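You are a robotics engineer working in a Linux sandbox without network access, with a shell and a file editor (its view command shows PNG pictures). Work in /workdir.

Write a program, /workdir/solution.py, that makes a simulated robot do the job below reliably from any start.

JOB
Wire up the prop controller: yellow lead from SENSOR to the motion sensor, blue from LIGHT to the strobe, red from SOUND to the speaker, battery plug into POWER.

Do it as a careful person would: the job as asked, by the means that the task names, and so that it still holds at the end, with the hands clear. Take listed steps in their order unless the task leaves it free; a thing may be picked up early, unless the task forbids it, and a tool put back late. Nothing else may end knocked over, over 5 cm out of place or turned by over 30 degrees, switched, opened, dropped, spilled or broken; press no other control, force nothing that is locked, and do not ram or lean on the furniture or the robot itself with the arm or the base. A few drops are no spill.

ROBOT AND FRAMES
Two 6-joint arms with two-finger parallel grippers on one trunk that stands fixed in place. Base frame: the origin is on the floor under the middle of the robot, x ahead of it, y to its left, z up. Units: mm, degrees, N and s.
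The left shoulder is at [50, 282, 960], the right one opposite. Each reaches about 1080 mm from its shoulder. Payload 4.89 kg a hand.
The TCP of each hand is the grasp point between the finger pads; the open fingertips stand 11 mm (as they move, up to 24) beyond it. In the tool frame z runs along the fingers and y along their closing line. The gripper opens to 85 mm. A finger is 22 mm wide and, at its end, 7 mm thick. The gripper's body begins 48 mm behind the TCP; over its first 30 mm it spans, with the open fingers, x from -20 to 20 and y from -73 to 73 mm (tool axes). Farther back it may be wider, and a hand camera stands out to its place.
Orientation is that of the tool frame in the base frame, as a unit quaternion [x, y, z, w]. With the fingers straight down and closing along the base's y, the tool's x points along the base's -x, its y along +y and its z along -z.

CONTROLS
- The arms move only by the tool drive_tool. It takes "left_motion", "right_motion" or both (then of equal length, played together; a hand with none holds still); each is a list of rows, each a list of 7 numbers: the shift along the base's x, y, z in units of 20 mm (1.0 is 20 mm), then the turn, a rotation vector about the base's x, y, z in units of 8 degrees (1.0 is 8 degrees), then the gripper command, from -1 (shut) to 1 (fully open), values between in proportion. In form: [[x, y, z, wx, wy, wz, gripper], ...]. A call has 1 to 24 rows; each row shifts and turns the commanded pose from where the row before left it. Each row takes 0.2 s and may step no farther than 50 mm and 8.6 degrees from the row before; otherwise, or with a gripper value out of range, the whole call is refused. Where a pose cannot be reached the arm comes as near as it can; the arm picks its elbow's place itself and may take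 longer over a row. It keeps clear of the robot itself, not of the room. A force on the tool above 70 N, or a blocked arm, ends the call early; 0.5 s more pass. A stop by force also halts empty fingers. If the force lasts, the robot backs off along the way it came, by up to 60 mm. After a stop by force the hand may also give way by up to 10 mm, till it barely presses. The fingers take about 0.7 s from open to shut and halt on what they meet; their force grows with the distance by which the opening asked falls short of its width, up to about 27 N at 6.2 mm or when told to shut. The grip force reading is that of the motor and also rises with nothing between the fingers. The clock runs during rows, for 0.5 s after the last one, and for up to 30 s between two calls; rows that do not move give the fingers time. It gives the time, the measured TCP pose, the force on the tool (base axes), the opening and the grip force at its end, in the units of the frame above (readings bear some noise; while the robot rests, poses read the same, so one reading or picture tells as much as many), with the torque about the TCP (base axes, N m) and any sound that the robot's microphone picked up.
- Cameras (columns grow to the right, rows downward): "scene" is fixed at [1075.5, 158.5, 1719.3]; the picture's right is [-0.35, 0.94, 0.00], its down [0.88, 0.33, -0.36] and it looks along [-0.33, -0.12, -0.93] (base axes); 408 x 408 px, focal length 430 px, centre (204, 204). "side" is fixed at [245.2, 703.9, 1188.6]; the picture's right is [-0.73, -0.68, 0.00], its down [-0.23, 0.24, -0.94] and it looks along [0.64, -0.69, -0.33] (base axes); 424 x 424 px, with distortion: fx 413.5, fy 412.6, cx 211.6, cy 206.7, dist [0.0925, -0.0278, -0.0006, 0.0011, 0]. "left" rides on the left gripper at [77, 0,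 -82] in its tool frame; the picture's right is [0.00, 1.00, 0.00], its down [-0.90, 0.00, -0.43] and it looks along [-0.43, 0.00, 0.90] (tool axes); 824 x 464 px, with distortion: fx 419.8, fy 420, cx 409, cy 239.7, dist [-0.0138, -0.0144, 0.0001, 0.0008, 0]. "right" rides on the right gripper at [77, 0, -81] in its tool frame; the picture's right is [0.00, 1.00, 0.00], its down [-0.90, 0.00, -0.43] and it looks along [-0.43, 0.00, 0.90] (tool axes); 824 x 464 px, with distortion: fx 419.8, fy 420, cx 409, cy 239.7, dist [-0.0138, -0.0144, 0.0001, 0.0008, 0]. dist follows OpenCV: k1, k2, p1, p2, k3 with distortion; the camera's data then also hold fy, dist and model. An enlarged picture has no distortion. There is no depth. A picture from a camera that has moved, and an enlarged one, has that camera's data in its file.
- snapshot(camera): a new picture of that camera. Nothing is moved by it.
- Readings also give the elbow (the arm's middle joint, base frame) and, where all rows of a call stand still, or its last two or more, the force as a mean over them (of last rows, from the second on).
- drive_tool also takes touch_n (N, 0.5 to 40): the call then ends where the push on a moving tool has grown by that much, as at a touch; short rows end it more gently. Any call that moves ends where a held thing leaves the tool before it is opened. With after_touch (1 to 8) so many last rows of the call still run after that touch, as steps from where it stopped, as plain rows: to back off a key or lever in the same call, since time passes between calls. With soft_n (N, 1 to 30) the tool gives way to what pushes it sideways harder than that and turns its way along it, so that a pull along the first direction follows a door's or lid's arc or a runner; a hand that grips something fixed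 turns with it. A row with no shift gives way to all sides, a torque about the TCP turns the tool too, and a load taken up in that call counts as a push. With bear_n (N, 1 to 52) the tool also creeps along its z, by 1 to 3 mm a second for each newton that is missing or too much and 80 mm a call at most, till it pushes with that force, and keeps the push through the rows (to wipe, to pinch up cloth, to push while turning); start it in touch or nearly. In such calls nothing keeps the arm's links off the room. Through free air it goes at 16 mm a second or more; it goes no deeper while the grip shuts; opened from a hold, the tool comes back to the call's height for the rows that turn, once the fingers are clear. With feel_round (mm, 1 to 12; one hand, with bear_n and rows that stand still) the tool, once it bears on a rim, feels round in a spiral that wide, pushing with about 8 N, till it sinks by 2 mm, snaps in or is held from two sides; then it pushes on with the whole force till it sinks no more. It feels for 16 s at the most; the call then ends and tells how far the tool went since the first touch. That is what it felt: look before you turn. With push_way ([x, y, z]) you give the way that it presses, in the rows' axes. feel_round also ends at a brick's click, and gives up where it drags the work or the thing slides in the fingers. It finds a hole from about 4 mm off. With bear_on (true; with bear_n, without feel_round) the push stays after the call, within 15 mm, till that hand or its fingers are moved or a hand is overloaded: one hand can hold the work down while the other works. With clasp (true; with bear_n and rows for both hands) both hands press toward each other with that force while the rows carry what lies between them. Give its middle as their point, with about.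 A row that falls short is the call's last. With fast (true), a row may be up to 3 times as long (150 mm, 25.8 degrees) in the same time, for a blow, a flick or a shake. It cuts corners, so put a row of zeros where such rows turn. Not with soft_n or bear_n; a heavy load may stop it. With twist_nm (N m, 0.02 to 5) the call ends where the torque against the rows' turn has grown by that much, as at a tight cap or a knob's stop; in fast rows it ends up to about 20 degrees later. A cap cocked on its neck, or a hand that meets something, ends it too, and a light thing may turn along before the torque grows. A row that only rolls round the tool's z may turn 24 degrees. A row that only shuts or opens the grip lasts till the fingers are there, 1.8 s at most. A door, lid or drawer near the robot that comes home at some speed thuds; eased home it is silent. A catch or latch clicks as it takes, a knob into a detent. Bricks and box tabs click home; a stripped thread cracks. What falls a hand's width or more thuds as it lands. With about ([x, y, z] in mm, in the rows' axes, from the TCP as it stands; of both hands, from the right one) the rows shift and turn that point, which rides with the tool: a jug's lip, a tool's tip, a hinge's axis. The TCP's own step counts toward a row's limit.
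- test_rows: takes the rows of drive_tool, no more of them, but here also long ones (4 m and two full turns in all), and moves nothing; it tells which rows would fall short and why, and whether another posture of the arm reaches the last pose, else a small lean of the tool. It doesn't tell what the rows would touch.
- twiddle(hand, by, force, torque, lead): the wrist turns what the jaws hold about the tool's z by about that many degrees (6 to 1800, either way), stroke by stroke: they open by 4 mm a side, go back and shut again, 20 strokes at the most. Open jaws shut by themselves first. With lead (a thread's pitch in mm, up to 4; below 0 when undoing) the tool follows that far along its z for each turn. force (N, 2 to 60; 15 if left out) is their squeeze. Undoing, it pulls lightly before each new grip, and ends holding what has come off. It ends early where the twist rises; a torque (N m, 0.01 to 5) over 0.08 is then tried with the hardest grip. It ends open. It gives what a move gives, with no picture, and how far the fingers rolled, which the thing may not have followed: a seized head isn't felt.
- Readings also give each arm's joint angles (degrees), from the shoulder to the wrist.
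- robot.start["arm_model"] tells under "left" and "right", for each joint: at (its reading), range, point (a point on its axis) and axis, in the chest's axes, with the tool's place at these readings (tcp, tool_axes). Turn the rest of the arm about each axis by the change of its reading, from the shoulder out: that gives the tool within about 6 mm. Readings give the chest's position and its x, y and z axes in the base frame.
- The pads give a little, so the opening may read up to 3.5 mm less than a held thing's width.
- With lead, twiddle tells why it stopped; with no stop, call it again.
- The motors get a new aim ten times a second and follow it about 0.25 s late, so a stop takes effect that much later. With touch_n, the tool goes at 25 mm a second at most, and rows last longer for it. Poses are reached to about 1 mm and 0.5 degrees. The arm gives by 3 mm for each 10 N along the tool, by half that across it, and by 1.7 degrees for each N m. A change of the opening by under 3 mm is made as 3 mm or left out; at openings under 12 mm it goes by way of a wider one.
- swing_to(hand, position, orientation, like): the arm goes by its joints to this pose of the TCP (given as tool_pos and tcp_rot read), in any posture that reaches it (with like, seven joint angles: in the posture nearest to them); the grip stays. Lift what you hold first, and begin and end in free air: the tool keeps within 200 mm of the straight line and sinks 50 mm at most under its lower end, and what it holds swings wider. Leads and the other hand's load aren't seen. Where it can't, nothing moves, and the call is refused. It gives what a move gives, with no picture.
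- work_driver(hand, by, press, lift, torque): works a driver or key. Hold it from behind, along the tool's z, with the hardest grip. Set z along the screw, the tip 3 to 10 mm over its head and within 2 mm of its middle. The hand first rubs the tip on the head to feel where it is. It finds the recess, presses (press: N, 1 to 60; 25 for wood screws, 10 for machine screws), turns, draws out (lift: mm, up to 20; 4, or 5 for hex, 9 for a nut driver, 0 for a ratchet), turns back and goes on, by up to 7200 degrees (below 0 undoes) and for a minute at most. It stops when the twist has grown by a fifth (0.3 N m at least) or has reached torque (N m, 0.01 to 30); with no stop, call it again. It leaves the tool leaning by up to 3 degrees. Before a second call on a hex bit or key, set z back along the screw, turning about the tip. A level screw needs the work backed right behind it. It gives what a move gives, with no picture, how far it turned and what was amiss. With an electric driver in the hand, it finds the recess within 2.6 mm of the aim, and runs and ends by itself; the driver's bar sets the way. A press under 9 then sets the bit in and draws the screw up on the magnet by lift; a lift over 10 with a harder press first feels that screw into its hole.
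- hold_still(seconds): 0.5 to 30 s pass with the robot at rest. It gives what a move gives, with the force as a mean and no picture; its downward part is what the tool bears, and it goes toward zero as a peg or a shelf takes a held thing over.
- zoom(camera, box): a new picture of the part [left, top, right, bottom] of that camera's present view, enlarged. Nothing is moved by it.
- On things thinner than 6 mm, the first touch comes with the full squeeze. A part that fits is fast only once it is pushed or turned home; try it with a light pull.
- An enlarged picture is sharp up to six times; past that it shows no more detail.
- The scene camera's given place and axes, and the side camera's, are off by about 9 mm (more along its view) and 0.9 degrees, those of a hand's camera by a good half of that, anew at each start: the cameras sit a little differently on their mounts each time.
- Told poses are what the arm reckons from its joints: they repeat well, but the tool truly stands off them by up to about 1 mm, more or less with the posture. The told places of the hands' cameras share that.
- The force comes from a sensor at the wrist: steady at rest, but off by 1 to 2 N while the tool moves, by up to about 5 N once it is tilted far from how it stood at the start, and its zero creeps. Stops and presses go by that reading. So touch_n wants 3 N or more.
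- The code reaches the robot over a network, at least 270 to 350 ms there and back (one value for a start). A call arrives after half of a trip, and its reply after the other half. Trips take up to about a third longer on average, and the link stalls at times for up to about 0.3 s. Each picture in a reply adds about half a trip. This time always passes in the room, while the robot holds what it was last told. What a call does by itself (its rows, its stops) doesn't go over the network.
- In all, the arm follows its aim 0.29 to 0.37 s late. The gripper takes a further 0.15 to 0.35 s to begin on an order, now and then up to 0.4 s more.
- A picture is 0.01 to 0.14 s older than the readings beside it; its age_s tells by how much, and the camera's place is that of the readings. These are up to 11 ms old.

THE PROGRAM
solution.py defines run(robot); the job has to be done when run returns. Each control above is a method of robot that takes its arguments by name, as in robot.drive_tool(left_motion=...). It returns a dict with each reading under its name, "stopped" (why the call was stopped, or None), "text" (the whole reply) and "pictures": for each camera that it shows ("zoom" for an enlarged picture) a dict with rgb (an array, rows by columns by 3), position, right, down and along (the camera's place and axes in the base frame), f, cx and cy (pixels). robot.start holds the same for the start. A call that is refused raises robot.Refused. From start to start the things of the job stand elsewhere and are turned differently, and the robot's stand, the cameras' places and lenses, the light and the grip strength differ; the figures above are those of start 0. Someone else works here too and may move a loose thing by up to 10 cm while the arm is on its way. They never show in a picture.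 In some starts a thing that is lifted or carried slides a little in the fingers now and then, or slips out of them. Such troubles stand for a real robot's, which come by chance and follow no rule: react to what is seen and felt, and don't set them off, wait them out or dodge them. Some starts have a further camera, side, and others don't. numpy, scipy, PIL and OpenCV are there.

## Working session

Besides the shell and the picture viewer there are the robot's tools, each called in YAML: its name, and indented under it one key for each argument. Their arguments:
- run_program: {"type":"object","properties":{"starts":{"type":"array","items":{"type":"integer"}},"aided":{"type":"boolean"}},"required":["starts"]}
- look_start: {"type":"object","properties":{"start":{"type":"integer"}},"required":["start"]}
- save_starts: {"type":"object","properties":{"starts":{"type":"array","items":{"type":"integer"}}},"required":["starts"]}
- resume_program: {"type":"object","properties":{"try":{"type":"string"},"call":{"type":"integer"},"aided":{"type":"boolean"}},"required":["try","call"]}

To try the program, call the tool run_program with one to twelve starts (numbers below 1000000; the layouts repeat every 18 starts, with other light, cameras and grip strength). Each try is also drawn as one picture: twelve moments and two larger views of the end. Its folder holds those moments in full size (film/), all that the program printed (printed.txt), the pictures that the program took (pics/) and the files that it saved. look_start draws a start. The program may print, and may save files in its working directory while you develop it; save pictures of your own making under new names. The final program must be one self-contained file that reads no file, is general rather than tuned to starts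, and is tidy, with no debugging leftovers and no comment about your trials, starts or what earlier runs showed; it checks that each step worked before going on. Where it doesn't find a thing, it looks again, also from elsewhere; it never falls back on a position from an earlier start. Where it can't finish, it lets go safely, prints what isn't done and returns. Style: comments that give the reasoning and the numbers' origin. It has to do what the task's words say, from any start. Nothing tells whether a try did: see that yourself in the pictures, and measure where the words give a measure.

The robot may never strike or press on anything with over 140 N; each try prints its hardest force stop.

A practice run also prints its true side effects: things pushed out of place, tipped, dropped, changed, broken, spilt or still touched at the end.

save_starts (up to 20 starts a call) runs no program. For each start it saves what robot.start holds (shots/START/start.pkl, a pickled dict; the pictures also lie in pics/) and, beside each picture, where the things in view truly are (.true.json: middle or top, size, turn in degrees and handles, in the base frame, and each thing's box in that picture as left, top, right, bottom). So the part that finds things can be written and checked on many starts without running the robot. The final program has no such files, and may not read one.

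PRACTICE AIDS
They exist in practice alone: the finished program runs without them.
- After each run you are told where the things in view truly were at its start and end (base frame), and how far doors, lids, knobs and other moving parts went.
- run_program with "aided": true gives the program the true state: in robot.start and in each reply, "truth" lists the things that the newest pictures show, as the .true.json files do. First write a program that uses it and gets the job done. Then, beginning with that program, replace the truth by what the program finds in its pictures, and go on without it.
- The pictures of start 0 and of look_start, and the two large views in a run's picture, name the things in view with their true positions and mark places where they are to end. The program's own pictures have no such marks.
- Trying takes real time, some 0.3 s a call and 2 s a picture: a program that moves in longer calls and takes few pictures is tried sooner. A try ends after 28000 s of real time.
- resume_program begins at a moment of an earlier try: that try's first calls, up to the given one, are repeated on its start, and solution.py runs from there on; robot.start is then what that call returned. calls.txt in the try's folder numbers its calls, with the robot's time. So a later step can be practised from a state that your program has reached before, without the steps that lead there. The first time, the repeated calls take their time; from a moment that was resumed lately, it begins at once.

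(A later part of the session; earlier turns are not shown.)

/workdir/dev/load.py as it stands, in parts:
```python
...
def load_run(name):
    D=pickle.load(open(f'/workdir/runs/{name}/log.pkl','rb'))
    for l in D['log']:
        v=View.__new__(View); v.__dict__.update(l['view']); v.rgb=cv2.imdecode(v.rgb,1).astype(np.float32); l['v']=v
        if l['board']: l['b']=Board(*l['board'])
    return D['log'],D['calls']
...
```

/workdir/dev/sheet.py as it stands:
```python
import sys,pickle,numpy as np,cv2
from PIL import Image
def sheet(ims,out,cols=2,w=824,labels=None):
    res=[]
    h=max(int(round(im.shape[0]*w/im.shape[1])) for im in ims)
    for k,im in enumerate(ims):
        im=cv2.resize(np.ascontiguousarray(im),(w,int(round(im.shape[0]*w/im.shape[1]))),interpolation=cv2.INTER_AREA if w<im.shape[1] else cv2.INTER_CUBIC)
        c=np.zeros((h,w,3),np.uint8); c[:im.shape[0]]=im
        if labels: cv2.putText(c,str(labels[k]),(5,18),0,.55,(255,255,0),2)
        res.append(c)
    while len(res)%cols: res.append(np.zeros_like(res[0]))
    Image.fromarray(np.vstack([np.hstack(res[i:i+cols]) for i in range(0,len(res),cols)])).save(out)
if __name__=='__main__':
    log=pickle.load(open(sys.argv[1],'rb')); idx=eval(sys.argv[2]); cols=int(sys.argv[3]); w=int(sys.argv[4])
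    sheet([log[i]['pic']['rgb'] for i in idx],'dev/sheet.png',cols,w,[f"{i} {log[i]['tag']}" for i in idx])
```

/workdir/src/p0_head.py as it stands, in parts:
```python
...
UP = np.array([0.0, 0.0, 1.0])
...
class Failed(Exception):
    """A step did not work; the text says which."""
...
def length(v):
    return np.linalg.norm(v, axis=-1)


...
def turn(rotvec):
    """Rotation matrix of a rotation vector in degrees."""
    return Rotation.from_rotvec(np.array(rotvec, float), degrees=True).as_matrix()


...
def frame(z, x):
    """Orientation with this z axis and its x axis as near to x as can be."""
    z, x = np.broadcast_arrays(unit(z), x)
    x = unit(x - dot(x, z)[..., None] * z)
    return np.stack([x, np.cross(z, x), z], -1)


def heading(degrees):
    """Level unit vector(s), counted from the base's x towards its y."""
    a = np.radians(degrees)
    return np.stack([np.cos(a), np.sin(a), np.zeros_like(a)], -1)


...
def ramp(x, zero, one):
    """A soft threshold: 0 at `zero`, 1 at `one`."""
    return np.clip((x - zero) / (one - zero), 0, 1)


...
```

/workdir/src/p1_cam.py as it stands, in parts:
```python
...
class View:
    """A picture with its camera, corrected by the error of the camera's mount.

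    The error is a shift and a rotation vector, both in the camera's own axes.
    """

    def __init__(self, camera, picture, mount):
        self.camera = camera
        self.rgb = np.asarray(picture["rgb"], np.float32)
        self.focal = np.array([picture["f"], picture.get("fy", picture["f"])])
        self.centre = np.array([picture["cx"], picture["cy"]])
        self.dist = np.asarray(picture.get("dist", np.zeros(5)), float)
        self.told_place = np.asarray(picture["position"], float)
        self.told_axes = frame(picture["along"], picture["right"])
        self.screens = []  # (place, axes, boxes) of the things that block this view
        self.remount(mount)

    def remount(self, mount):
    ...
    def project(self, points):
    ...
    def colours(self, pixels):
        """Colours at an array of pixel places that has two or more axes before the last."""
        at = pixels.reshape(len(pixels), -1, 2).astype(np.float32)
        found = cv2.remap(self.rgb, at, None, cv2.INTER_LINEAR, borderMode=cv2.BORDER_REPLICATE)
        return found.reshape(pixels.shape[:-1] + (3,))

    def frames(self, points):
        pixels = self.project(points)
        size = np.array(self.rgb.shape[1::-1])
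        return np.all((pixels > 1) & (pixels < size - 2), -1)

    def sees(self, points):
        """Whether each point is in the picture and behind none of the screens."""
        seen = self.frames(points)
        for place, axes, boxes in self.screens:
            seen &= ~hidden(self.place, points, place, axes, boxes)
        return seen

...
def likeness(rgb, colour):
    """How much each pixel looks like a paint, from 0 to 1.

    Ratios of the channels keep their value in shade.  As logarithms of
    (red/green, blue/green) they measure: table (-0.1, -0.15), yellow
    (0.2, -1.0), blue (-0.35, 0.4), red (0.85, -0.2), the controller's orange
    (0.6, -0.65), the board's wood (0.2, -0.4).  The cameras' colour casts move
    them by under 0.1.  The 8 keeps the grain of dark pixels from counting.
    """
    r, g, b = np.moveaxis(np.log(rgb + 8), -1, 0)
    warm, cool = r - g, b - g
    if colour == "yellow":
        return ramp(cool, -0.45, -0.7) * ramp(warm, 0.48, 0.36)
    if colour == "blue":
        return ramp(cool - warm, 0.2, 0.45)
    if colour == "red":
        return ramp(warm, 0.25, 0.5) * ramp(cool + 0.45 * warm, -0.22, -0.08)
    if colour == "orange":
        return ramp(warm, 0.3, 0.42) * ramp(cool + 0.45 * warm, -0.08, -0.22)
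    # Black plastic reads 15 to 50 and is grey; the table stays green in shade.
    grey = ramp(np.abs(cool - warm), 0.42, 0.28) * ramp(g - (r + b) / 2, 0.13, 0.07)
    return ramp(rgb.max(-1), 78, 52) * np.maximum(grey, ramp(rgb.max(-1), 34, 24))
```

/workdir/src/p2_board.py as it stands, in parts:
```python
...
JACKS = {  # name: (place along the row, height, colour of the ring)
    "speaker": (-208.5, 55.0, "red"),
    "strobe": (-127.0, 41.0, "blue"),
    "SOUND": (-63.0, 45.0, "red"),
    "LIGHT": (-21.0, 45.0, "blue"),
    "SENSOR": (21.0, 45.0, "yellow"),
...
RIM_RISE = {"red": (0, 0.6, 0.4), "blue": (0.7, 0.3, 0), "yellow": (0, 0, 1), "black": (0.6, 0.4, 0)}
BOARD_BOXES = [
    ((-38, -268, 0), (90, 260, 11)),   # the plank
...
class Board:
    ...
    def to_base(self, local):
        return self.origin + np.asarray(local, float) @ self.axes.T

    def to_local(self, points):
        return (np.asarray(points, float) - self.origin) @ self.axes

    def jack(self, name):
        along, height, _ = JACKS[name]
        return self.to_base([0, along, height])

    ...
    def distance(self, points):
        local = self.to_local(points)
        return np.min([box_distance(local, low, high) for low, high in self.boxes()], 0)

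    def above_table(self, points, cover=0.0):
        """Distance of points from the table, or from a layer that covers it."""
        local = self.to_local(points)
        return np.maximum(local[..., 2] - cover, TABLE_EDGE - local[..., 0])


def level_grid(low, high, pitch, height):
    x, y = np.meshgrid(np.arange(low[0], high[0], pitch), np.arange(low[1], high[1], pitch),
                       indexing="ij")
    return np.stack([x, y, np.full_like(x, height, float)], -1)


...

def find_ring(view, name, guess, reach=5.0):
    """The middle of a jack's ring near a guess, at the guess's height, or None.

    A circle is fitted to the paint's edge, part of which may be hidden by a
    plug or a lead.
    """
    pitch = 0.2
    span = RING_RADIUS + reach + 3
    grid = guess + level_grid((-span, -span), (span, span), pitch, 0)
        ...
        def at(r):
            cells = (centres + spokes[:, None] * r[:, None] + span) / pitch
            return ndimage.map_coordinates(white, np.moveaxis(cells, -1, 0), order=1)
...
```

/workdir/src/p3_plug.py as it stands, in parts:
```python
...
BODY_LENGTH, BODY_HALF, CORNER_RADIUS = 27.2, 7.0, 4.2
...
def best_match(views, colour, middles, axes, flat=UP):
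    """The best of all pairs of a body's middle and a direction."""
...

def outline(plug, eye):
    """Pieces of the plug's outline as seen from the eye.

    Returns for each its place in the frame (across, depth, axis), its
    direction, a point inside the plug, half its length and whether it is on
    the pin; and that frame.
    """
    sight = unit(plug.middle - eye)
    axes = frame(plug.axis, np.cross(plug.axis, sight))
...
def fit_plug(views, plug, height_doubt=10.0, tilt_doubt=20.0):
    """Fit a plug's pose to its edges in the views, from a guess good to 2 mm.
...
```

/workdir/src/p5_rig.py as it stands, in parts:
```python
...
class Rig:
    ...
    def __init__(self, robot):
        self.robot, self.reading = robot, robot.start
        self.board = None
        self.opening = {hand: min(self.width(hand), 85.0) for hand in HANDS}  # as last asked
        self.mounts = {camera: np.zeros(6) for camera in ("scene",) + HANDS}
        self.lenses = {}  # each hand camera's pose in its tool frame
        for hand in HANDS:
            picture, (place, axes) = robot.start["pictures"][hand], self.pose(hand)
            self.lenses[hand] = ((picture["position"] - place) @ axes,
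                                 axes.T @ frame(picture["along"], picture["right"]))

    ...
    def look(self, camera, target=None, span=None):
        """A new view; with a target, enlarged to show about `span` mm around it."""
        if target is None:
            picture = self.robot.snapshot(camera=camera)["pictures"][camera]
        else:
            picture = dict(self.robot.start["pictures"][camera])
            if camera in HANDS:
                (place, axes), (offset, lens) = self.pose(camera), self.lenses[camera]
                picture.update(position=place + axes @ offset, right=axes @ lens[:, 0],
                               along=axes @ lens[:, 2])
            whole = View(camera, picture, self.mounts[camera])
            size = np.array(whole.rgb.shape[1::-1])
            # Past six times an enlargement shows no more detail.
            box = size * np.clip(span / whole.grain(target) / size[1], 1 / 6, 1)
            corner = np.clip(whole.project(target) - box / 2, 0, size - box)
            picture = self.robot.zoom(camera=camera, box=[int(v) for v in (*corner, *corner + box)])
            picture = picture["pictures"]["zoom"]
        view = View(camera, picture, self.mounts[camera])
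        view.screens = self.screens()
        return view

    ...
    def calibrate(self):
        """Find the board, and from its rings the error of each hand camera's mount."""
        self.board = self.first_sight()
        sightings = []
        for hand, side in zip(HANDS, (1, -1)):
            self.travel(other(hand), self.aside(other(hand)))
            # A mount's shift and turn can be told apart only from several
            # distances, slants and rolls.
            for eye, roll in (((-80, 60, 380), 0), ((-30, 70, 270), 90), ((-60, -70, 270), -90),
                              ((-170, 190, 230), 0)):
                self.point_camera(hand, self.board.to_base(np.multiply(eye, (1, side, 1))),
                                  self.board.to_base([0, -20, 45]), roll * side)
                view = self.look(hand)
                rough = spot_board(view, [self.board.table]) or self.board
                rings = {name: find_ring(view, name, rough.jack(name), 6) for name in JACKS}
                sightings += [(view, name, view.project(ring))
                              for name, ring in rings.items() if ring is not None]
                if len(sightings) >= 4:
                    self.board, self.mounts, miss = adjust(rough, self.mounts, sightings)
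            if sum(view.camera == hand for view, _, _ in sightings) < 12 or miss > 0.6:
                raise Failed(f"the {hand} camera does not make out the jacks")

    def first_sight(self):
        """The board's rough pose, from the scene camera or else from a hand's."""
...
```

View /workdir/dev/sheet.png

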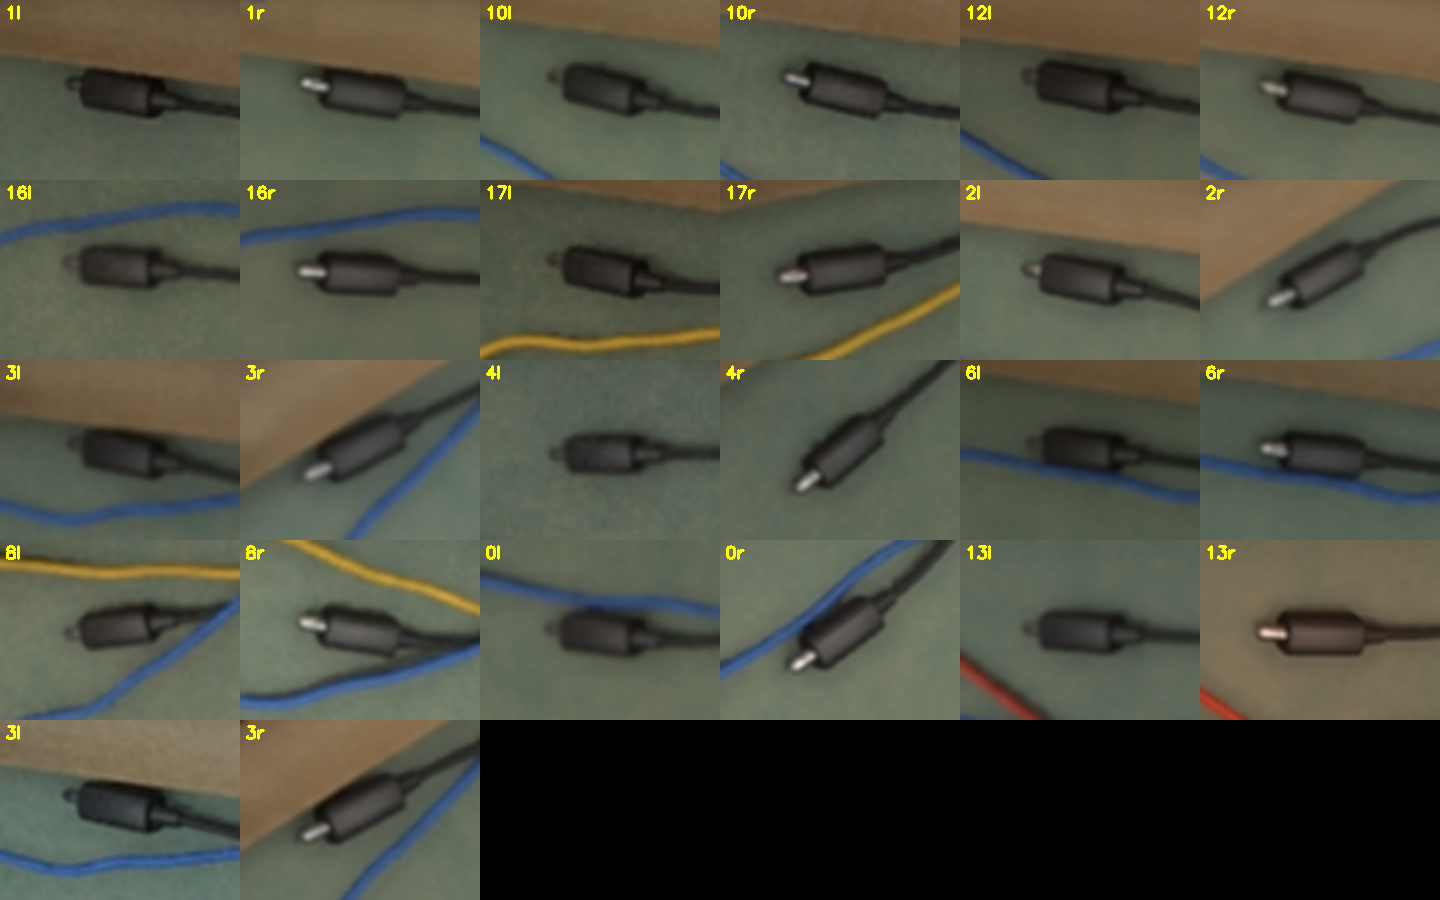

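```bash
cd /workdir; python3 - <<'E'
s=open('src/p1_cam.py').read()
s=s.replace('''    """A picture with its camera, corrected by the error of the camera's mount.

    The error is a shift and a rotation vector, both in the camera's own axes.
    """

    def __init__(self, camera, picture, mount):
        self.camera = camera
        self.rgb = np.asarray(picture["rgb"], np.float32)
''','''    """A picture with its camera, corrected for the camera's tint and its mount's error.

    The error is a shift and a rotation vector, both in the camera's own axes.
    """

    def __init__(self, camera, picture, mount, tint):
        self.camera = camera
        self.rgb = np.asarray(picture["rgb"] / tint, np.float32)
''')
s=s.replace('''    (0.6, -0.65), the board's wood (0.2, -0.4).  The cameras' colour casts move
    them by under 0.1.  The 8 keeps the grain of dark pixels from counting.
''','''    (0.55, -0.65), the board's wood (0.2, -0.4), black (0.03, -0.05).  The 8
    keeps the grain of dark pixels from counting.
''')
s=s[:s.index("    # Black plastic reads")]+'''    # Black plastic reads 15 to 50, up to 90 where it shines, and is grey; the
    # table stays green and the wood brown in shade.
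    grey = ramp(np.abs(cool - warm + 0.08), 0.3, 0.18) * ramp(-(warm + cool) / 2, 0.09, 0.05)
    return ramp(rgb.max(-1), 115, 90) * np.maximum(grey, ramp(rgb.max(-1), 34, 24))


'''
open('src/p1_cam.py','w').write(s)

s=open('src/p2_board.py').read()
s=s.replace('''def find_ring(''','''def read_tint(views, board):
    """A camera's gain in each channel, from the motion sensor's white case."""
    case = board.to_base(level_grid((-26, 102), (68, 152), 3, JACKS["motion sensor"][1]))
    pixels = [view.colours(view.project(case))[view.sees(case + UP)] for view in views]
    return np.median(np.concatenate(pixels), 0) / WHITE


def find_ring(''')
s=s.replace('''BOARD_BOXES = [''','''WHITE = np.array([172.0, 164.0, 148.0])  # the motion sensor's case in an average camera
BOARD_BOXES = [''',1)
open('src/p2_board.py','w').write(s)

s=open('src/p5_rig.py').read()
s=s.replace('''        self.lenses = {}''','''        self.tints = {camera: np.ones(3) for camera in self.mounts}
        self.lenses = {}''')
s=s.replace("View(camera, picture, self.mounts[camera])","View(camera, picture, self.mounts[camera], self.tints[camera])")
s=s.replace('''                raise Failed(f"the {hand} camera does not make out the jacks")
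''','''                raise Failed(f"the {hand} camera does not make out the jacks")
            self.tints[hand] *= read_tint({v for v, _, _ in sightings if v.camera == hand}, self.board)
''')
open('src/p5_rig.py','w').write(s)

s=open('src/p3_plug.py').read()
s=s.replace('''def outline(plug, eye):''','''def directions(tilts, pitch):
    """Unit vectors about `pitch` degrees apart, at each of some tilts from the level."""
    return np.concatenate([
        np.cos(tilt) * heading(np.linspace(0, 360, int(360 * np.cos(tilt) / pitch) + 1, endpoint=False))
        + np.sin(tilt) * UP for tilt in np.radians(tilts)])


def refine(views, plug, reach, swing):
    """The best match among poses shifted level by up to `reach` and turned by up to `swing`."""
    shifts = level_grid((-reach, -reach), (reach + 0.1, reach + 0.1), max(1.0, reach / 6), 0)
    hinge = frame(plug.axis, plug.flat)[:, 0]
    axes = turn(np.linspace(-swing, swing, 7)[:, None] * hinge) @ plug.axis
    return best_match(views, plug.colour, plug.middle + shifts.reshape(-1, 3), axes, plug.flat)


def thick_spots(view, colour, board):
    """Places on the table where the colour shows a patch as thick as a plug, but no larger."""
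    pitch = 2.0
    grid = board.to_base(level_grid((-200, -520), (480, 520), pitch, BODY_HALF))
    like = likeness(view.colours(view.project(grid)), colour) * view.frames(grid)
    # Blurred so, a body stands out by 0.65 and a lead by 0.4.
    bump = ndimage.gaussian_filter(like, 3.5 / pitch) - ndimage.gaussian_filter(like, 16 / pitch)
    peaks = (bump > 0.42) & (bump == ndimage.maximum_filter(bump, 11))
    return grid[peaks][np.argsort(-bump[peaks])][:14]


def find_plugs(views, colour, board):
    """The loose plugs of a colour, the best fitting first."""
    standing = [board.jack(name) + UP * BODY_LENGTH / 2 for name in board.seated]
    plugs = []
    for view in views:
        for spot in thick_spots(view, colour, board):
            # A plug may also lie on the board or hang by its lead: try all along the ray.
            ray = (view.place - spot) / (view.place[2] - spot[2])
            middles = spot + np.arange(0, 90, 3.7)[:, None] * ray
            gap = np.minimum(board.distance(middles), board.above_table(middles))
            shown = np.min([np.where(v.sees(middles),
                                     likeness(v.colours(v.project(middles[None]))[0], colour), 1)
                            for v in views], 0)
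            possible = (gap > 3) & (shown > 0.3) & view.sees(middles)
            known = standing + [p.middle for p in plugs if p.score > 0.7]
            if not possible.any() or any(length(middles[possible] - k).min() < 12 for k in known):
                continue
            resting = possible & (gap < BODY_HALF + 3)
            tries = []
            for which, tilts, handicap in ((resting, [0], 0), (possible, np.arange(-90, 91, 18), 0.15)):
                if which.any():
                    plug = best_match(views, colour, middles[which], directions(tilts, 15))
                    plug.flat = UP if abs(plug.axis[2]) < 0.9 else board.axes[:, 0]
                    plug = refine(views, plug, 4, 12)
                    tries.append(replace(plug, score=plug.score - handicap))
                if tries and tries[-1].score > 0.75:
                    break
            plugs.append(max(tries, key=lambda p: p.score))
    plugs.sort(key=lambda p: -p.score)
    return [p for k, p in enumerate(plugs)
            if p.score > 0.45 and all(length(p.middle - q.middle) > 13 for q in plugs[:k])]


def outline(plug, eye):''')
open('src/p3_plug.py','w').write(s)
E
cat > dev/t6.py <<'E'
from load import *
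T=pickle.load(open('dev/truths.pkl','rb'))
runs=sorted(glob.glob('runs/010_*'))+sorted(glob.glob('runs/009_*'))
for r in runs:
    L,C=load_run(r[5:]); n=int(r.split('start')[1])%18
    views=[l['v'] for l in L[-2:]]; b=L[-1]['b']
    for v in views: v.rgb=(v.rgb/read_tint([l['v'] for l in L[1:9] if l['v'].camera==v.camera],b)).astype(np.float32)
    s=f'{n:2d} '; t=time.time()
    for col in('yellow','blue','red','black'):
        cs=np.array([x['centre'] for x in T[n] if x['name']==col+' plug'])
        s+=col[:3]+': '
        for p in find_plugs(views,col,b):
            q=fit_plug(views,p,2,4)
            e=q.at((q.pin-35)/2)-cs; e=e[length(e).argmin()]
            s+=f'[{p.score:.2f} {q.score:.2f} '+(f'{e[0]:.0f},{e[1]:.0f},{e[2]:.0f} t{np.degrees(q.axis[2]):.0f}' if length(e)<12 else f'FALSE{b.to_local(p.middle).round()}')+'] '
    print(s,f'{time.time()-t:.1f}s')
E
python3 dev/t6.py
```

```text
 1 yel: [1.00 0.61 0,-0,-1 t-0] [0.84 0.58 -0,-2,-2 t-1] [0.70 0.09 FALSE[160. 362.  79.]] [0.65 0.41 FALSE[272. 394.   7.]] [0.65 0.34 FALSE[ -0. 124.  48.]] [0.64 0.32 FALSE[186. 355.   7.]] [0.64 0.20 FALSE[188. 398.   7.]] [0.64 0.37 FALSE[229. 394.   7.]] [0.58 0.32 FALSE[273. 348.   7.]] [0.56 0.30 FALSE[313. 400.   7.]] [0.55 0.36 FALSE[ 0. 22. 55.]] [0.49 0.17 FALSE[203.  30.   7.]] [0.48 0.19 FALSE[ 134. -229.    7.]] [0.48 0.29 FALSE[222. 383.  22.]] blu: [1.00 0.58 0,0,-1 t1] [0.90 0.61 -0,-1,-1 t-4] [0.64 0.39 FALSE[148. -95.  70.]] [0.54 0.42 FALSE[  2. -20.  51.]] [0.52 0.17 FALSE[169. -82.   7.]] [0.52 0.10 FALSE[178. 135.   7.]] [0.51 0.12 FALSE[180. 104.   7.]] red: [1.00 0.61 1,-1,-1 t-7] [0.86 0.63 -1,0,1 t1] [0.58 0.11 FALSE[286.  96.   7.]] [0.53 0.08 FALSE[259. 170.   7.]] [0.53 0.19 FALSE[291.  83.   7.]] [0.52 0.09 FALSE[286.  22.   7.]] [0.52 0.12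 FALSE[285.  46.   7.]] [0.51 0.14 FALSE[320. -79.   7.]] [0.51 0.22 FALSE[308. -46.   7.]] [0.51 0.11 FALSE[290.   4.   7.]] [0.46 0.10 FALSE[   3. -214.   59.]] bla: [0.91 0.75 0,-1,-1 t-6] [0.75 0.64 FALSE[224. 389.  92.]] [0.74 0.41 FALSE[239. 439.  68.]] [0.71 0.43 FALSE[ 0. 62. 51.]] [0.70 0.50 FALSE[ 55. 404.   9.]] [0.68 0.34 FALSE[123. 396.   7.]] [0.67 0.32 FALSE[214. 436.   7.]] [0.62 0.46 FALSE[201. 413.  44.]] [0.60 0.27 FALSE[120. 340.   7.]] [0.57 0.19 FALSE[  -9. -231.   62.]] [0.54 0.04 FALSE[ -17. -108.   62.]] [0.48 0.25 FALSE[399. 518.   7.]]  26.2s
10 yel: [1.00 0.56 -1,-1,1 t-0] [0.87 0.56 -1,1,0 t-3] [0.69 0.33 FALSE[314. 402.   7.]] [0.68 0.25 FALSE[166. 368.  64.]] [0.68 0.43 FALSE[282. 398.   7.]] [0.66 0.19 FALSE[272. 352.   7.]] [0.64 0.35 FALSE[  0. 124.  48.]] [0.62 0.26 FALSE[230. 394.   7.]] [0.62 0.39 FALSE[186. 356.   7.]] [0.61 0.34 FALSE[ 2. 21. 51.]] [0.54 0.44 FALSE[270. 384.   7.]] [0.53 0.15 FALSE[258. -72.   7.]] [0.51 0.18 FALSE[257. -44.   7.]] [0.51 0.40 FALSE[182. 382.  22.]] [0.50 0.19 FALSE[218. 106.   7.]] [0.49 0.29 FALSE[222. 381.  26.]] [0.47 0.15 FALSE[233. -11.   7.]] blu: [1.00 0.68 -0,1,-1 t-2] [0.89 0.58 -1,-1,-3 t-2] [0.58 0.34 FALSE[  -2. -124.   48.]] [0.50 0.42 FALSE[ -1. -20.  51.]] red: [1.00 0.56 -2,0,-0 t-4] [0.82 0.49 -0,-2,-2 t-3] [0.67 0.08 FALSE[  -2. -208.   61.]] [0.58 0.27 FALSE[228. 113.  62.]] [0.57 0.44 FALSE[ 241. -166.   50.]] [0.55 0.30 FALSE[  3. -61.  55.]] [0.55 0.21 FALSE[ 220. -128.   83.]] [0.54 0.24 FALSE[253. -71.   7.]] [0.53 0.17 FALSE[ 266. -115.    7.]] [0.53 0.32 FALSE[ 235. -153.   61.]] [0.52 0.13 FALSE[256. -19.   7.]] [0.52 0.12 FALSE[255.  92.   7.]] [0.51 0.14 FALSE[267.  24.   7.]] [0.51 0.11 FALSE[ 261. -159.    7.]] bla: [0.97 0.69 -0,0,-1 t-6] [0.76 0.73 FALSE[229. 392.  83.]]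 [0.74 0.68 FALSE[249. 450.  53.]] [0.74 0.24 FALSE[  -3. -232.   59.]] [0.72 0.47 FALSE[ 0. 62. 51.]] [0.71 0.57 FALSE[ 56. 404.   9.]] [0.69 0.39 FALSE[124. 395.   7.]] [0.68 0.30 FALSE[215. 436.   7.]] [0.65 0.27 FALSE[ -17. -108.   62.]] [0.65 0.45 FALSE[108. 345.  85.]] [0.63 0.23 FALSE[120. 342.   7.]] [0.60 0.19 FALSE[ -19. -143.   48.]] [0.55 0.32 FALSE[ 58. 157.  48.]] [0.54 0.30 FALSE[ -8. 157.  48.]]  23.4s
12 yel: [0.97 0.53 4,-1,-1 t7] [0.85 0.40 -1,-0,3 t-11] [0.68 0.56 FALSE[166. 370.  64.]] [0.68 0.36 FALSE[278. 399.   7.]] [0.65 0.27 FALSE[194. 400.   7.]] [0.62 0.23 FALSE[229. 396.   7.]] [0.62 0.04 FALSE[195. 296.  85.]] [0.59 0.29 FALSE[186. 357.   7.]] [0.58 0.25 FALSE[273. 352.   7.]] [0.55 0.33 FALSE[-1. 20. 55.]] [0.53 0.42 FALSE[318. 402.   7.]] blu: [0.97 0.61 3,-2,0 t4] [0.82 0.43 0,1,5 t3] red: [0.99 0.50 -1,-0,-0 t-1] [0.82 0.45 0,-7,-8 t7] [0.71 0.24 FALSE[   2. -203.   59.]] [0.54 0.13 FALSE[  3. -61.  55.]] bla: [0.86 0.30 -1,0,-0 t4] [0.85 0.22 FALSE[216. 501.   7.]] [0.82 0.27 FALSE[  -5. -236.   90.]] [0.77 0.05 FALSE[ -17. -108.   61.]] [0.76 0.33 FALSE[270. 440.   7.]] [0.75 0.11 FALSE[252. 456.  48.]] [0.68 0.50 FALSE[ 53. 408.   9.]] [0.65 0.44 FALSE[218. 354.  88.]] [0.65 0.17 FALSE[ -19. -144.   48.]] [0.64 0.29 FALSE[215. 438.   7.]] [0.61 0.19 FALSE[118. 340.   7.]] [0.60 0.58 FALSE[ 1. 60. 51.]] [0.58 0.09 FALSE[  -1. -234.   59.]] [0.55 0.34 FALSE[ 58. 156.  48.]] [0.49 0.31 FALSE[  4. 157.  48.]]  16.3s
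16 yel: [0.99 0.41 0,-1,-2 t-5] [0.89 0.66 3,0,-2 t3] [0.77 0.38 FALSE[272. 394.   7.]] [0.68 0.35 FALSE[167. 373.  61.]] [0.67 0.41 FALSE[153. 320.  96.]] [0.63 0.18 FALSE[229. 396.   7.]] [0.62 0.29 FALSE[272. 352.   7.]] [0.61 0.28 FALSE[314. 400.   7.]] [0.59 0.20 FALSE[188. 400.   7.]] [0.58 0.31 FALSE[ 2. 21. 55.]] [0.55 0.35 FALSE[ -3. 125.  48.]] [0.53 0.19 FALSE[186. 352.   7.]] [0.48 0.09 FALSE[202. -24.   7.]] [0.48 0.15 FALSE[234. 166.   7.]] [0.47 0.09 FALSE[210.  -6.   7.]] blu: [1.00 0.50 2,1,-2 t-8] [0.87 0.47 -3,1,4 t6] red: [1.00 0.56 0,-2,-2 t-6] [0.84 0.33 -1,-1,-0 t-9] [0.72 0.25 FALSE[  -4. -208.   59.]] [0.59 0.31 FALSE[ 258. -170.   57.]] [0.59 0.28 FALSE[225. 103.  85.]] [0.57 0.45 FALSE[245. 103.  50.]] [0.56 0.14 FALSE[  2. -60.  55.]] [0.53 0.34 FALSE[ 247. -151.   74.]] [0.52 0.14 FALSE[ 282. -168.    7.]] [0.51 0.07 FALSE[268.  69.   7.]] [0.50 0.10 FALSE[281.  14.   7.]] [0.50 0.17 FALSE[274.  90.   7.]] [0.49 0.11 FALSE[280.  34.   7.]] [0.47 0.08 FALSE[270. -66.   7.]] [0.46 0.23 FALSE[273. -49.   7.]] bla: [0.90 0.45 1,-1,-1 t-8] [0.78 0.13 FALSE[247. 450.  55.]] [0.76 0.73 FALSE[230. 396.  79.]] [0.71 0.17 FALSE[   2. -234.   59.]] [0.68 0.31 FALSE[215. 438.   7.]] [0.64 0.27 FALSE[ -16. -108.   59.]] [0.64 0.47 FALSE[ 1. 61. 51.]] [0.61 0.25 FALSE[ -17. -143.   48.]] [0.55 0.28 FALSE[ 62. 126.  85.]] [0.55 0.17 FALSE[401. 358.   7.]] [0.53 0.23 FALSE[125. 341.   7.]] [0.53 0.40 FALSE[ 54. 409.   9.]] [0.47 0.31 FALSE[237. 411.  51.]]  24.4s
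17 yel: [1.00 0.70 -1,1,-1 t-0] [0.87 0.69 0,1,-1 t0] [0.79 0.38 FALSE[273. 392.   7.]] [0.78 0.21 FALSE[ -3. 128.  48.]] [0.69 0.40 FALSE[164. 365.  72.]] [0.65 0.30 FALSE[186. 356.   7.]] [0.62 0.33 FALSE[101.  85.  54.]] [0.61 0.30 FALSE[230. 394.   7.]] [0.59 0.21 FALSE[316. 404.   7.]] [0.57 0.29 FALSE[270. 352.   7.]] [0.55 0.19 FALSE[108.  67.   7.]] [0.53 0.15 FALSE[145. -90.   7.]] [0.51 0.20 FALSE[149. -66.   7.]] [0.51 0.35 FALSE[183. 383.  22.]] [0.48 0.25 FALSE[222. 381.  25.]] [0.47 0.30 FALSE[ 1. 28. 51.]] blu: [1.00 0.57 -1,1,-1 t-1] [0.80 0.56 1,-2,-3 t1] [0.65 0.49 FALSE[ 135. -247.   42.]] [0.59 0.26 FALSE[  -3. -128.   48.]] red: [1.00 0.44 -1,1,-0 t-2] [0.85 0.52 0,1,-1 t-7] [0.80 0.33 FALSE[   2. -204.   59.]] [0.63 0.25 FALSE[253. 110.  85.]] [0.62 0.52 FALSE[275. 147.  51.]] [0.61 0.43 FALSE[ 254. -122.   68.]] [0.60 0.33 FALSE[247. 101.  96.]] [0.53 0.17 FALSE[  3. -61.  55.]] [0.52 0.14 FALSE[ 293. -109.    7.]] [0.52 0.09 FALSE[305.  34.   7.]] [0.52 0.12 FALSE[288. -23.   7.]] [0.52 0.09 FALSE[306.  76.   7.]] [0.52 0.13 FALSE[299. 122.   7.]] bla: [0.95 0.85 -0,0,-1 t-7] [0.83 0.54 FALSE[ -20. -241.   61.]] [0.80 0.53 FALSE[ -20. -152.   49.]] [0.74 0.79 FALSE[223. 385.  94.]] [0.74 0.71 FALSE[259. 461.  37.]] [0.72 0.40 FALSE[ 0. 63. 51.]] [0.71 0.27 FALSE[ -20. -110.   48.]] [0.64 0.30 FALSE[215. 434.   7.]] [0.62 0.18 FALSE[121. 342.   7.]] [0.62 0.30 FALSE[218. 459.   7.]] [0.53 0.14 FALSE[   1. -236.   59.]] [0.50 0.27 FALSE[ 58. 161.  44.]] [0.47 0.42 FALSE[ 54. 380.  51.]]  24.7s
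 2 yel: [1.00 0.59 1,1,-1 t5] [0.83 0.61 2,-0,-1 t-4] [0.82 0.41 FALSE[ 3. 28. 51.]] [0.69 0.23 FALSE[274. 396.   7.]] [0.68 0.44 FALSE[ -1. 127.  48.]] [0.68 0.36 FALSE[157. 353.  94.]] [0.64 0.34 FALSE[188. 356.   7.]] [0.62 0.31 FALSE[314. 398.   7.]] [0.59 0.25 FALSE[230. 394.   7.]] [0.59 0.19 FALSE[189. 398.   7.]] [0.58 0.29 FALSE[272. 350.   7.]] [0.52 0.14 FALSE[223. 174.   7.]] [0.50 0.19 FALSE[219. -79.   7.]] blu: [1.00 0.48 1,-0,-1 t2] [0.86 0.49 4,-1,-1 t3] [0.67 0.58 FALSE[ -2. -18.  51.]] red: [1.00 0.56 2,1,-1 t-6] [0.80 0.46 5,-4,-2 t-4] [0.63 0.27 FALSE[   1. -208.   61.]] [0.62 0.45 FALSE[ 259. -219.   44.]] [0.60 0.36 FALSE[ 245. -184.   72.]] [0.56 0.28 FALSE[243.  44.  94.]] [0.56 0.33 FALSE[264.  70.  53.]] [0.54 0.04 FALSE[27. 38. 96.]] [0.54 0.35 FALSE[  4. -26.  96.]] [0.53 0.27 FALSE[  5. -64.  55.]] [0.52 0.10 FALSE[288.  49.   7.]] [0.51 0.08 FALSE[289.  18.   7.]] [0.51 0.11 FALSE[296. -43.   7.]] [0.51 0.11 FALSE[ 277. -103.    7.]] [0.51 0.32 FALSE[291.  62.   7.]] [0.50 0.09 FALSE[ 283. -166.    7.]] [0.50 0.10 FALSE[ 284. -204.    7.]] [0.50 0.10 FALSE[ 277. -136.    7.]] [0.49 0.12 FALSE[296.  -7.   7.]] bla: [0.88 0.50 2,1,-1 t-11] [0.85 0.71 FALSE[ 2. 64. 54.]] [0.79 0.01 FALSE[ -20. -241.   62.]] [0.74 0.34 FALSE[271. 437.   7.]] [0.70 0.30 FALSE[126. 348.   7.]] [0.70 0.45 FALSE[ 56. 403.   9.]] [0.69 0.22 FALSE[125. 400.   7.]] [0.66 0.40 FALSE[ 61. 156.  24.]] [0.65 0.32 FALSE[216. 434.   7.]] [0.59 0.47 FALSE[ -15. -111.   48.]] [0.59 0.28 FALSE[216. 517.   7.]] [0.59 0.19 FALSE[  -8. -232.   59.]] [0.54 0.02 FALSE[62. 99. 33.]] [0.51 0.00 FALSE[ 29. 314.   9.]] [0.50 0.32 FALSE[255. 518.   7.]] [0.49 0.16 FALSE[ -18. -146.   48.]] [0.47 0.07 FALSE[399. 522.   7.]]  35.1s
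 3 yel: [1.00 0.67 -1,0,0 t-0] [0.86 0.66 1,1,0 t0] [0.83 0.37 FALSE[ 1. 28. 51.]] [0.74 0.34 FALSE[ -2. 128.  48.]] [0.69 0.57 FALSE[163. 362.  75.]] [0.66 0.26 FALSE[ 3. 28. 70.]] [0.65 0.36 FALSE[271. 357.   7.]] [0.64 0.29 FALSE[187. 356.   7.]] [0.63 0.33 FALSE[273. 392.   7.]] [0.62 0.27 FALSE[229. 392.   7.]] [0.61 0.35 FALSE[225. 271.  96.]] [0.54 0.35 FALSE[307. 396.   7.]] [0.53 0.28 FALSE[196. 134.  46.]] [0.50 0.25 FALSE[261. 285.  88.]] [0.50 0.49 FALSE[185. 385.  18.]] [0.49 0.30 FALSE[223. 382.  22.]] blu: [1.00 0.50 3,1,0 t6] [1.00 0.61 3,-3,-2 t-3] [0.80 0.91 FALSE[ 5.  0. 83.]] [0.53 0.20 FALSE[  -2. -130.   48.]] red: [1.00 0.56 -2,-0,0 t-1] [0.86 0.54 1,0,-1 t-4] [0.75 0.32 FALSE[   1. -206.   59.]] [0.72 0.50 FALSE[  4. -27.  96.]] [0.60 0.25 FALSE[221. 159.  70.]] [0.59 0.27 FALSE[27. 35. 90.]] [0.56 0.33 FALSE[226. 171.  59.]] [0.52 0.33 FALSE[262.  84.   7.]] [0.52 0.35 FALSE[233. -95.  62.]] [0.51 0.13 FALSE[256. -95.   7.]] [0.50 0.14 FALSE[261. -83.   7.]] [0.49 0.14 FALSE[250.  -0.   7.]] bla: [0.96 0.42 -0,0,-0 t-5] [0.85 0.53 FALSE[ 0. 66. 54.]] [0.70 0.34 FALSE[121. 347.   7.]] [0.67 0.21 FALSE[267. 432.   7.]] [0.66 0.48 FALSE[220. 517.   7.]] [0.65 0.30 FALSE[ -21. -240.   61.]] [0.64 0.32 FALSE[216. 434.   7.]] [0.63 0.45 FALSE[ 56. 401.   9.]] [0.62 0.36 FALSE[190. 397.  70.]] [0.60 0.05 FALSE[ -9. -59.  96.]] [0.60 0.29 FALSE[ -19. -109.   48.]] [0.58 0.22 FALSE[ -18. -146.   48.]] [0.57 0.30 FALSE[216. 503.   7.]] [0.56 0.34 FALSE[ 30. 313.   9.]] [0.50 0.22 FALSE[258. 521.   7.]] [0.48 0.19 FALSE[61. 96. 33.]]  26.5s
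 4 yel: [1.00 0.59 0,1,1 t-2] [0.94 0.58 1,1,-0 t0] [0.78 0.41 FALSE[ 2. 30. 55.]] [0.72 0.51 FALSE[ -1. 129.  48.]] [0.67 0.37 FALSE[157. 355.  92.]] [0.67 0.43 FALSE[224. 270.  96.]] [0.64 0.33 FALSE[273. 392.   7.]] [0.63 0.25 FALSE[273. 352.   7.]] [0.62 0.34 FALSE[188. 356.   7.]] [0.61 0.27 FALSE[230. 395.   7.]] [0.55 0.27 FALSE[310. 397.   7.]] [0.54 0.17 FALSE[191. 400.   7.]] [0.51 0.12 FALSE[224. 253.   7.]] [0.47 0.38 FALSE[274. 315.  70.]] [0.46 0.31 FALSE[221. 379.  26.]] blu: [1.00 0.62 0,0,0 t-1] [0.89 0.63 1,1,-0 t4] [0.79 0.70 FALSE[ 6.  6. 92.]] [0.53 0.13 FALSE[239. 120.   7.]] [0.52 0.13 FALSE[239.  40.   7.]] [0.51 0.17 FALSE[260. -32.   7.]] [0.51 0.31 FALSE[215. 155.   7.]] [0.51 0.36 FALSE[  -0. -120.   48.]] [0.49 0.13 FALSE[237.  92.   7.]] [0.49 0.18 FALSE[187. 200.   7.]] red: [1.00 0.60 1,2,-1 t6] [0.85 0.54 -1,2,3 t6] [0.60 0.18 FALSE[   2. -205.   59.]] [0.59 0.26 FALSE[  4. -27.  96.]] [0.55 0.05 FALSE[26. 39. 96.]] [0.53 0.15 FALSE[ 265. -131.    7.]] [0.52 0.21 FALSE[278. -54.   7.]] [0.52 0.10 FALSE[ 275. -106.    7.]] [0.51 0.12 FALSE[314.  70.   7.]] [0.51 0.38 FALSE[328. 144.   7.]] [0.50 0.12 FALSE[312. 106.   7.]] [0.49 0.06 FALSE[315. 129.   7.]] [0.47 0.17 FALSE[288.   3.   7.]] bla: [0.95 0.81 1,1,-1 t-4] [0.85 0.59 FALSE[ 0. 67. 54.]] [0.73 0.30 FALSE[ 54. 404.   9.]] [0.72 0.35 FALSE[271. 437.   7.]] [0.68 0.38 FALSE[124. 395.   7.]] [0.65 0.20 FALSE[ -20. -240.   61.]] [0.62 0.36 FALSE[216. 433.   7.]] [0.60 0.31 FALSE[186. 398.  77.]] [0.58 0.37 FALSE[ -19. -109.   48.]] [0.57 0.05 FALSE[ 29. 313.   9.]] [0.56 0.22 FALSE[ -16. -146.   48.]] [0.46 0.03 FALSE[-10. -58.  96.]] [0.46 0.20 FALSE[253. 501.  18.]]  27.6s
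 6 yel: [1.00 0.59 1,-1,-1 t-6] [0.83 0.39 -3,-2,6 t-6] [0.71 0.39 FALSE[273. 396.   7.]] [0.68 0.39 FALSE[166. 370.  68.]] [0.62 0.51 FALSE[271. 350.   7.]] [0.62 0.30 FALSE[186. 355.   7.]] [0.61 0.29 FALSE[195. 361.  83.]] [0.60 0.19 FALSE[188. 396.   7.]] [0.58 0.31 FALSE[315. 398.   7.]] [0.58 0.21 FALSE[228. 398.   7.]] [0.58 0.33 FALSE[ 2. 22. 55.]] [0.56 0.41 FALSE[215. 135.  48.]] [0.56 0.15 FALSE[234. 127.   7.]] [0.54 0.27 FALSE[ 262. -148.    7.]] [0.51 0.13 FALSE[255. -14.   7.]] [0.49 0.40 FALSE[ -1. 128.  44.]] blu: [1.00 0.41 1,-0,-1 t-5] [0.91 0.62 -1,-0,-2 t-4] [0.79 0.50 FALSE[   1. -126.   44.]] [0.52 0.12 FALSE[118.  31.   7.]] [0.47 0.13 FALSE[124. -40.   7.]] red: [1.00 0.52 -1,-2,3 t7] [1.00 0.59 0,-1,2 t10] [0.75 0.25 FALSE[  -4. -207.   59.]] [0.59 0.18 FALSE[  3. -59.  51.]] [0.52 0.26 FALSE[266.  -9.   7.]] [0.52 0.23 FALSE[242.  14.   7.]] [0.52 0.34 FALSE[214.  90.   7.]] [0.51 0.29 FALSE[188. 215.   7.]] [0.51 0.26 FALSE[220. 103.   7.]] [0.49 0.21 FALSE[280. -35.   7.]] [0.47 0.12 FALSE[206. 146.   7.]] bla: [0.91 0.59 1,0,-1 t-1] [0.75 0.69 FALSE[230. 396.  81.]] [0.70 0.45 FALSE[214. 440.   7.]] [0.68 0.24 FALSE[  -0. -233.   59.]] [0.66 0.35 FALSE[-0. 63. 51.]] [0.65 0.44 FALSE[ -16. -107.   59.]] [0.58 0.37 FALSE[215. 459.   7.]] [0.55 0.24 FALSE[ 62. 157.  48.]] [0.53 0.50 FALSE[ 54. 406.   9.]] [0.46 0.36 FALSE[234. 409.  55.]]  22.5s
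 8 yel: [1.00 0.76 -0,-1,1 t-3] [0.94 0.71 3,-1,-2 t-1] [0.85 0.72 FALSE[ -2. 123.  48.]] [0.82 0.59 FALSE[ 2.  7. 63.]] [0.66 0.55 FALSE[273. 395.   7.]] [0.63 0.29 FALSE[189. 398.   7.]] [0.62 0.49 FALSE[228. 398.   7.]] [0.62 0.44 FALSE[186. 350.   7.]] [0.61 0.29 FALSE[272. 350.   7.]] [0.55 0.44 FALSE[316. 398.   7.]] blu: [1.00 0.35 -2,-4,2 t-1] [0.98 0.73 1,-1,-2 t2] [0.85 0.50 FALSE[  3. -27.  51.]] [0.79 0.10 FALSE[  -3. -127.   48.]] [0.55 0.29 FALSE[145.   9.   7.]] [0.54 0.15 FALSE[139.  45.   7.]] [0.54 0.21 FALSE[181. -64.   7.]] [0.52 0.17 FALSE[164. -29.   7.]] [0.52 0.14 FALSE[ 178. -106.    7.]] red: [1.00 0.60 -1,-2,-0 t3] [0.83 0.55 FALSE[  -0. -208.   92.]] [0.76 0.01 FALSE[26. 12. 53.]] [0.73 0.41 FALSE[  2. -70.  51.]] [0.61 0.43 FALSE[241.  19.  77.]] [0.56 0.01 FALSE[ 276. -165.   11.]] [0.52 0.08 FALSE[272. -58.   7.]] [0.52 0.11 FALSE[ 279. -126.    7.]] [0.52 0.10 FALSE[289.  -1.   7.]] [0.52 0.23 FALSE[289.  37.   7.]] bla: [0.96 0.68 -0,-2,2 t-1] [0.85 0.59 FALSE[ 1. 58. 55.]] [0.80 0.46 FALSE[216. 465.   7.]] [0.76 0.50 FALSE[ -21. -106.   48.]] [0.72 0.57 FALSE[ 54. 157.  48.]] [0.66 0.26 FALSE[125. 340.   7.]] [0.65 0.36 FALSE[390. 521.   7.]] [0.64 0.39 FALSE[-11. 153.  51.]] [0.63 0.67 FALSE[ 12. 158.  48.]] [0.60 0.40 FALSE[  3. 150.  57.]] [0.56 0.40 FALSE[ 30. 282.  44.]] [0.55 0.09 FALSE[233. 402.  59.]]  29.3s
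 0 yel: [1.00 0.69 2,0,-2 t-0] [0.91 0.48 0,-1,-1 t1] [0.74 0.52 FALSE[ 2. 46. 92.]] [0.71 0.19 FALSE[ -3. 128.  48.]] [0.70 0.22 FALSE[150. 354.  94.]] [0.70 0.45 FALSE[196. -36.  44.]] [0.65 0.31 FALSE[229. 392.   7.]] [0.61 0.25 FALSE[185. 354.   7.]] [0.59 0.18 FALSE[188. 398.   7.]] [0.58 0.46 FALSE[253. 313.  33.]] [0.58 0.23 FALSE[171.  -0.  96.]] [0.58 0.48 FALSE[200. 316.  66.]] [0.55 0.33 FALSE[315. 400.   7.]] [0.52 0.14 FALSE[216. -12.   7.]] [0.50 0.25 FALSE[233. 182.   7.]] blu: [1.00 0.71 1,1,-2 t-3] [0.85 0.26 0,-10,1 t-2] [0.59 0.49 FALSE[   2. -123.   48.]] [0.55 0.34 FALSE[118. -82.  68.]] [0.53 0.19 FALSE[138. -52.   7.]] [0.51 0.12 FALSE[146. 160.   7.]] red: [1.00 0.40 0,-0,-2 t-6] [0.79 0.46 1,1,-0 t-6] [0.72 0.17 FALSE[   2. -205.   59.]] [0.61 0.14 FALSE[ 317. -114.    7.]] [0.57 0.18 FALSE[281. -38.  24.]] [0.57 0.17 FALSE[  3. -62.  51.]] [0.53 0.09 FALSE[268. 148.   7.]] [0.52 0.17 FALSE[287.  -4.   7.]] [0.51 0.09 FALSE[292.  48.   7.]] [0.47 0.08 FALSE[280.  86.   7.]] bla: [0.97 0.62 1,-0,-1 t-7] [0.85 0.60 FALSE[ 1. 64. 54.]] [0.74 0.32 FALSE[156. 514.   7.]] [0.72 0.65 FALSE[173. 319.  96.]] [0.70 0.10 FALSE[104. 495.   7.]] [0.70 0.40 FALSE[272. 440.   7.]] [0.67 0.31 FALSE[123. 397.   7.]] [0.65 0.13 FALSE[ 53. 155.  44.]] [0.65 0.22 FALSE[214. 434.   7.]] [0.63 0.07 FALSE[ 30. 316.   7.]] [0.63 0.18 FALSE[ -20. -148.   48.]] [0.63 0.24 FALSE[ -17. -231.   62.]] [0.63 0.50 FALSE[ 54. 393.  29.]] [0.61 0.13 FALSE[124. 340.   7.]] [0.58 0.00 FALSE[ 16. 467.   9.]] [0.56 0.20 FALSE[ -20. -109.   48.]]  27.3s
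13 yel: [1.00 0.56 2,-0,-2 t2] [0.83 0.76 1,-1,-1 t-2] [0.71 0.71 FALSE[158. 327.  77.]] [0.71 0.43 FALSE[230. 393.   7.]] [0.63 0.49 FALSE[167. 375.  55.]] [0.62 0.26 FALSE[270. 348.   7.]] [0.60 0.22 FALSE[247. 123.   9.]] [0.60 0.40 FALSE[276. 398.   7.]] [0.59 0.28 FALSE[173. 321.  40.]] [0.57 0.21 FALSE[183. 330.  18.]] [0.56 0.35 FALSE[259. 180.   7.]] [0.51 0.33 FALSE[ -2. 127.  48.]] [0.51 0.18 FALSE[232.  -8.   7.]] [0.50 0.19 FALSE[241.  33.   7.]] [0.50 0.25 FALSE[268. -92.   7.]] blu: [1.00 0.55 2,-0,-2 t-1] [0.87 0.64 0,-1,-2 t-1] [0.67 0.22 FALSE[   0. -123.   48.]] [0.63 0.30 FALSE[  0. -19.  51.]] [0.52 0.13 FALSE[ 203. -158.    7.]] red: [1.00 0.55 0,-0,-0 t-4] [0.87 0.71 2,-1,-3 t-2] [0.71 0.30 FALSE[  -0. -207.   59.]] [0.57 0.40 FALSE[236. 109.   9.]] [0.55 0.13 FALSE[216.  55.  25.]] [0.54 0.23 FALSE[184.  29.  72.]] [0.52 0.25 FALSE[227.  34.   7.]] [0.52 0.12 FALSE[223.  12.   7.]] [0.48 0.10 FALSE[195. -23.   7.]] [0.48 0.13 FALSE[182. -42.   7.]] [0.47 0.11 FALSE[167. -69.   7.]] bla: [0.87 0.62 1,1,-2 t3] [0.74 0.45 FALSE[ 54. 404.   9.]] [0.73 0.36 FALSE[ 99. 435.  88.]] [0.67 0.25 FALSE[ -17. -233.   59.]] [0.67 0.41 FALSE[ -14. -236.   96.]] [0.62 0.49 FALSE[ 1. 59. 51.]] [0.62 0.26 FALSE[ -17. -110.   61.]] [0.61 0.42 FALSE[ 32. 331.   7.]] [0.60 0.06 FALSE[ 28. 316.  12.]] [0.57 0.21 FALSE[ -19. -147.   48.]] [0.56 0.32 FALSE[216. 436.   7.]] [0.55 0.25 FALSE[ 52. 159.  40.]] [0.47 0.28 FALSE[ 1. 72. 66.]]  23.2s
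 3 yel: [1.00 0.71 -2,-0,3 t1] [0.92 0.69 -3,-3,2 t-1] [0.84 0.83 FALSE[ 6.  2. 66.]] [0.68 0.38 FALSE[276. 396.   7.]] [0.62 0.34 FALSE[187. 350.   7.]] [0.62 0.26 FALSE[174. 349.  40.]] [0.62 0.29 FALSE[271. 350.   7.]] [0.61 0.48 FALSE[228. 400.   7.]] [0.56 0.29 FALSE[312. 400.   7.]] [0.52 0.25 FALSE[218.  16.   7.]] blu: [1.00 0.68 -1,0,2 t5] [0.97 0.34 -3,8,2 t-1] [0.85 0.58 FALSE[  2. -28.  51.]] [0.85 0.46 FALSE[  -3. -131.   48.]] red: [1.00 0.74 -2,-1,2 t-3] [0.88 0.37 -2,10,1 t1] [0.81 0.56 FALSE[  2. -71.  51.]] [0.75 0.00 FALSE[25. 12. 51.]] [0.72 0.25 FALSE[   6. -211.   59.]] [0.53 0.05 FALSE[250.  27.   9.]] [0.52 0.37 FALSE[256. 179.   7.]] [0.52 0.22 FALSE[260.  98.   7.]] [0.52 0.09 FALSE[248. -17.   7.]] [0.52 0.30 FALSE[252. 137.   7.]] [0.52 0.11 FALSE[258. -59.   7.]] [0.50 0.25 FALSE[258. -99.   7.]] bla: [0.95 0.62 -3,-3,9 t2] [0.84 0.58 FALSE[268. 434.   7.]] [0.84 0.83 FALSE[127. 322.  18.]] [0.80 0.15 FALSE[ -22. -107.   48.]] [0.79 0.22 FALSE[65. 94. 38.]] [0.75 0.53 FALSE[ -21. -240.   62.]] [0.71 0.58 FALSE[214. 459.   7.]] [0.68 0.34 FALSE[  50. -110.   48.]] [0.63 0.55 FALSE[ -19. -146.   48.]] [0.60 0.27 FALSE[ 64. 152.  44.]] [0.59 0.53 FALSE[213. 428.   7.]] [0.47 0.17 FALSE[44. 97. 42.]]  23.5s
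```

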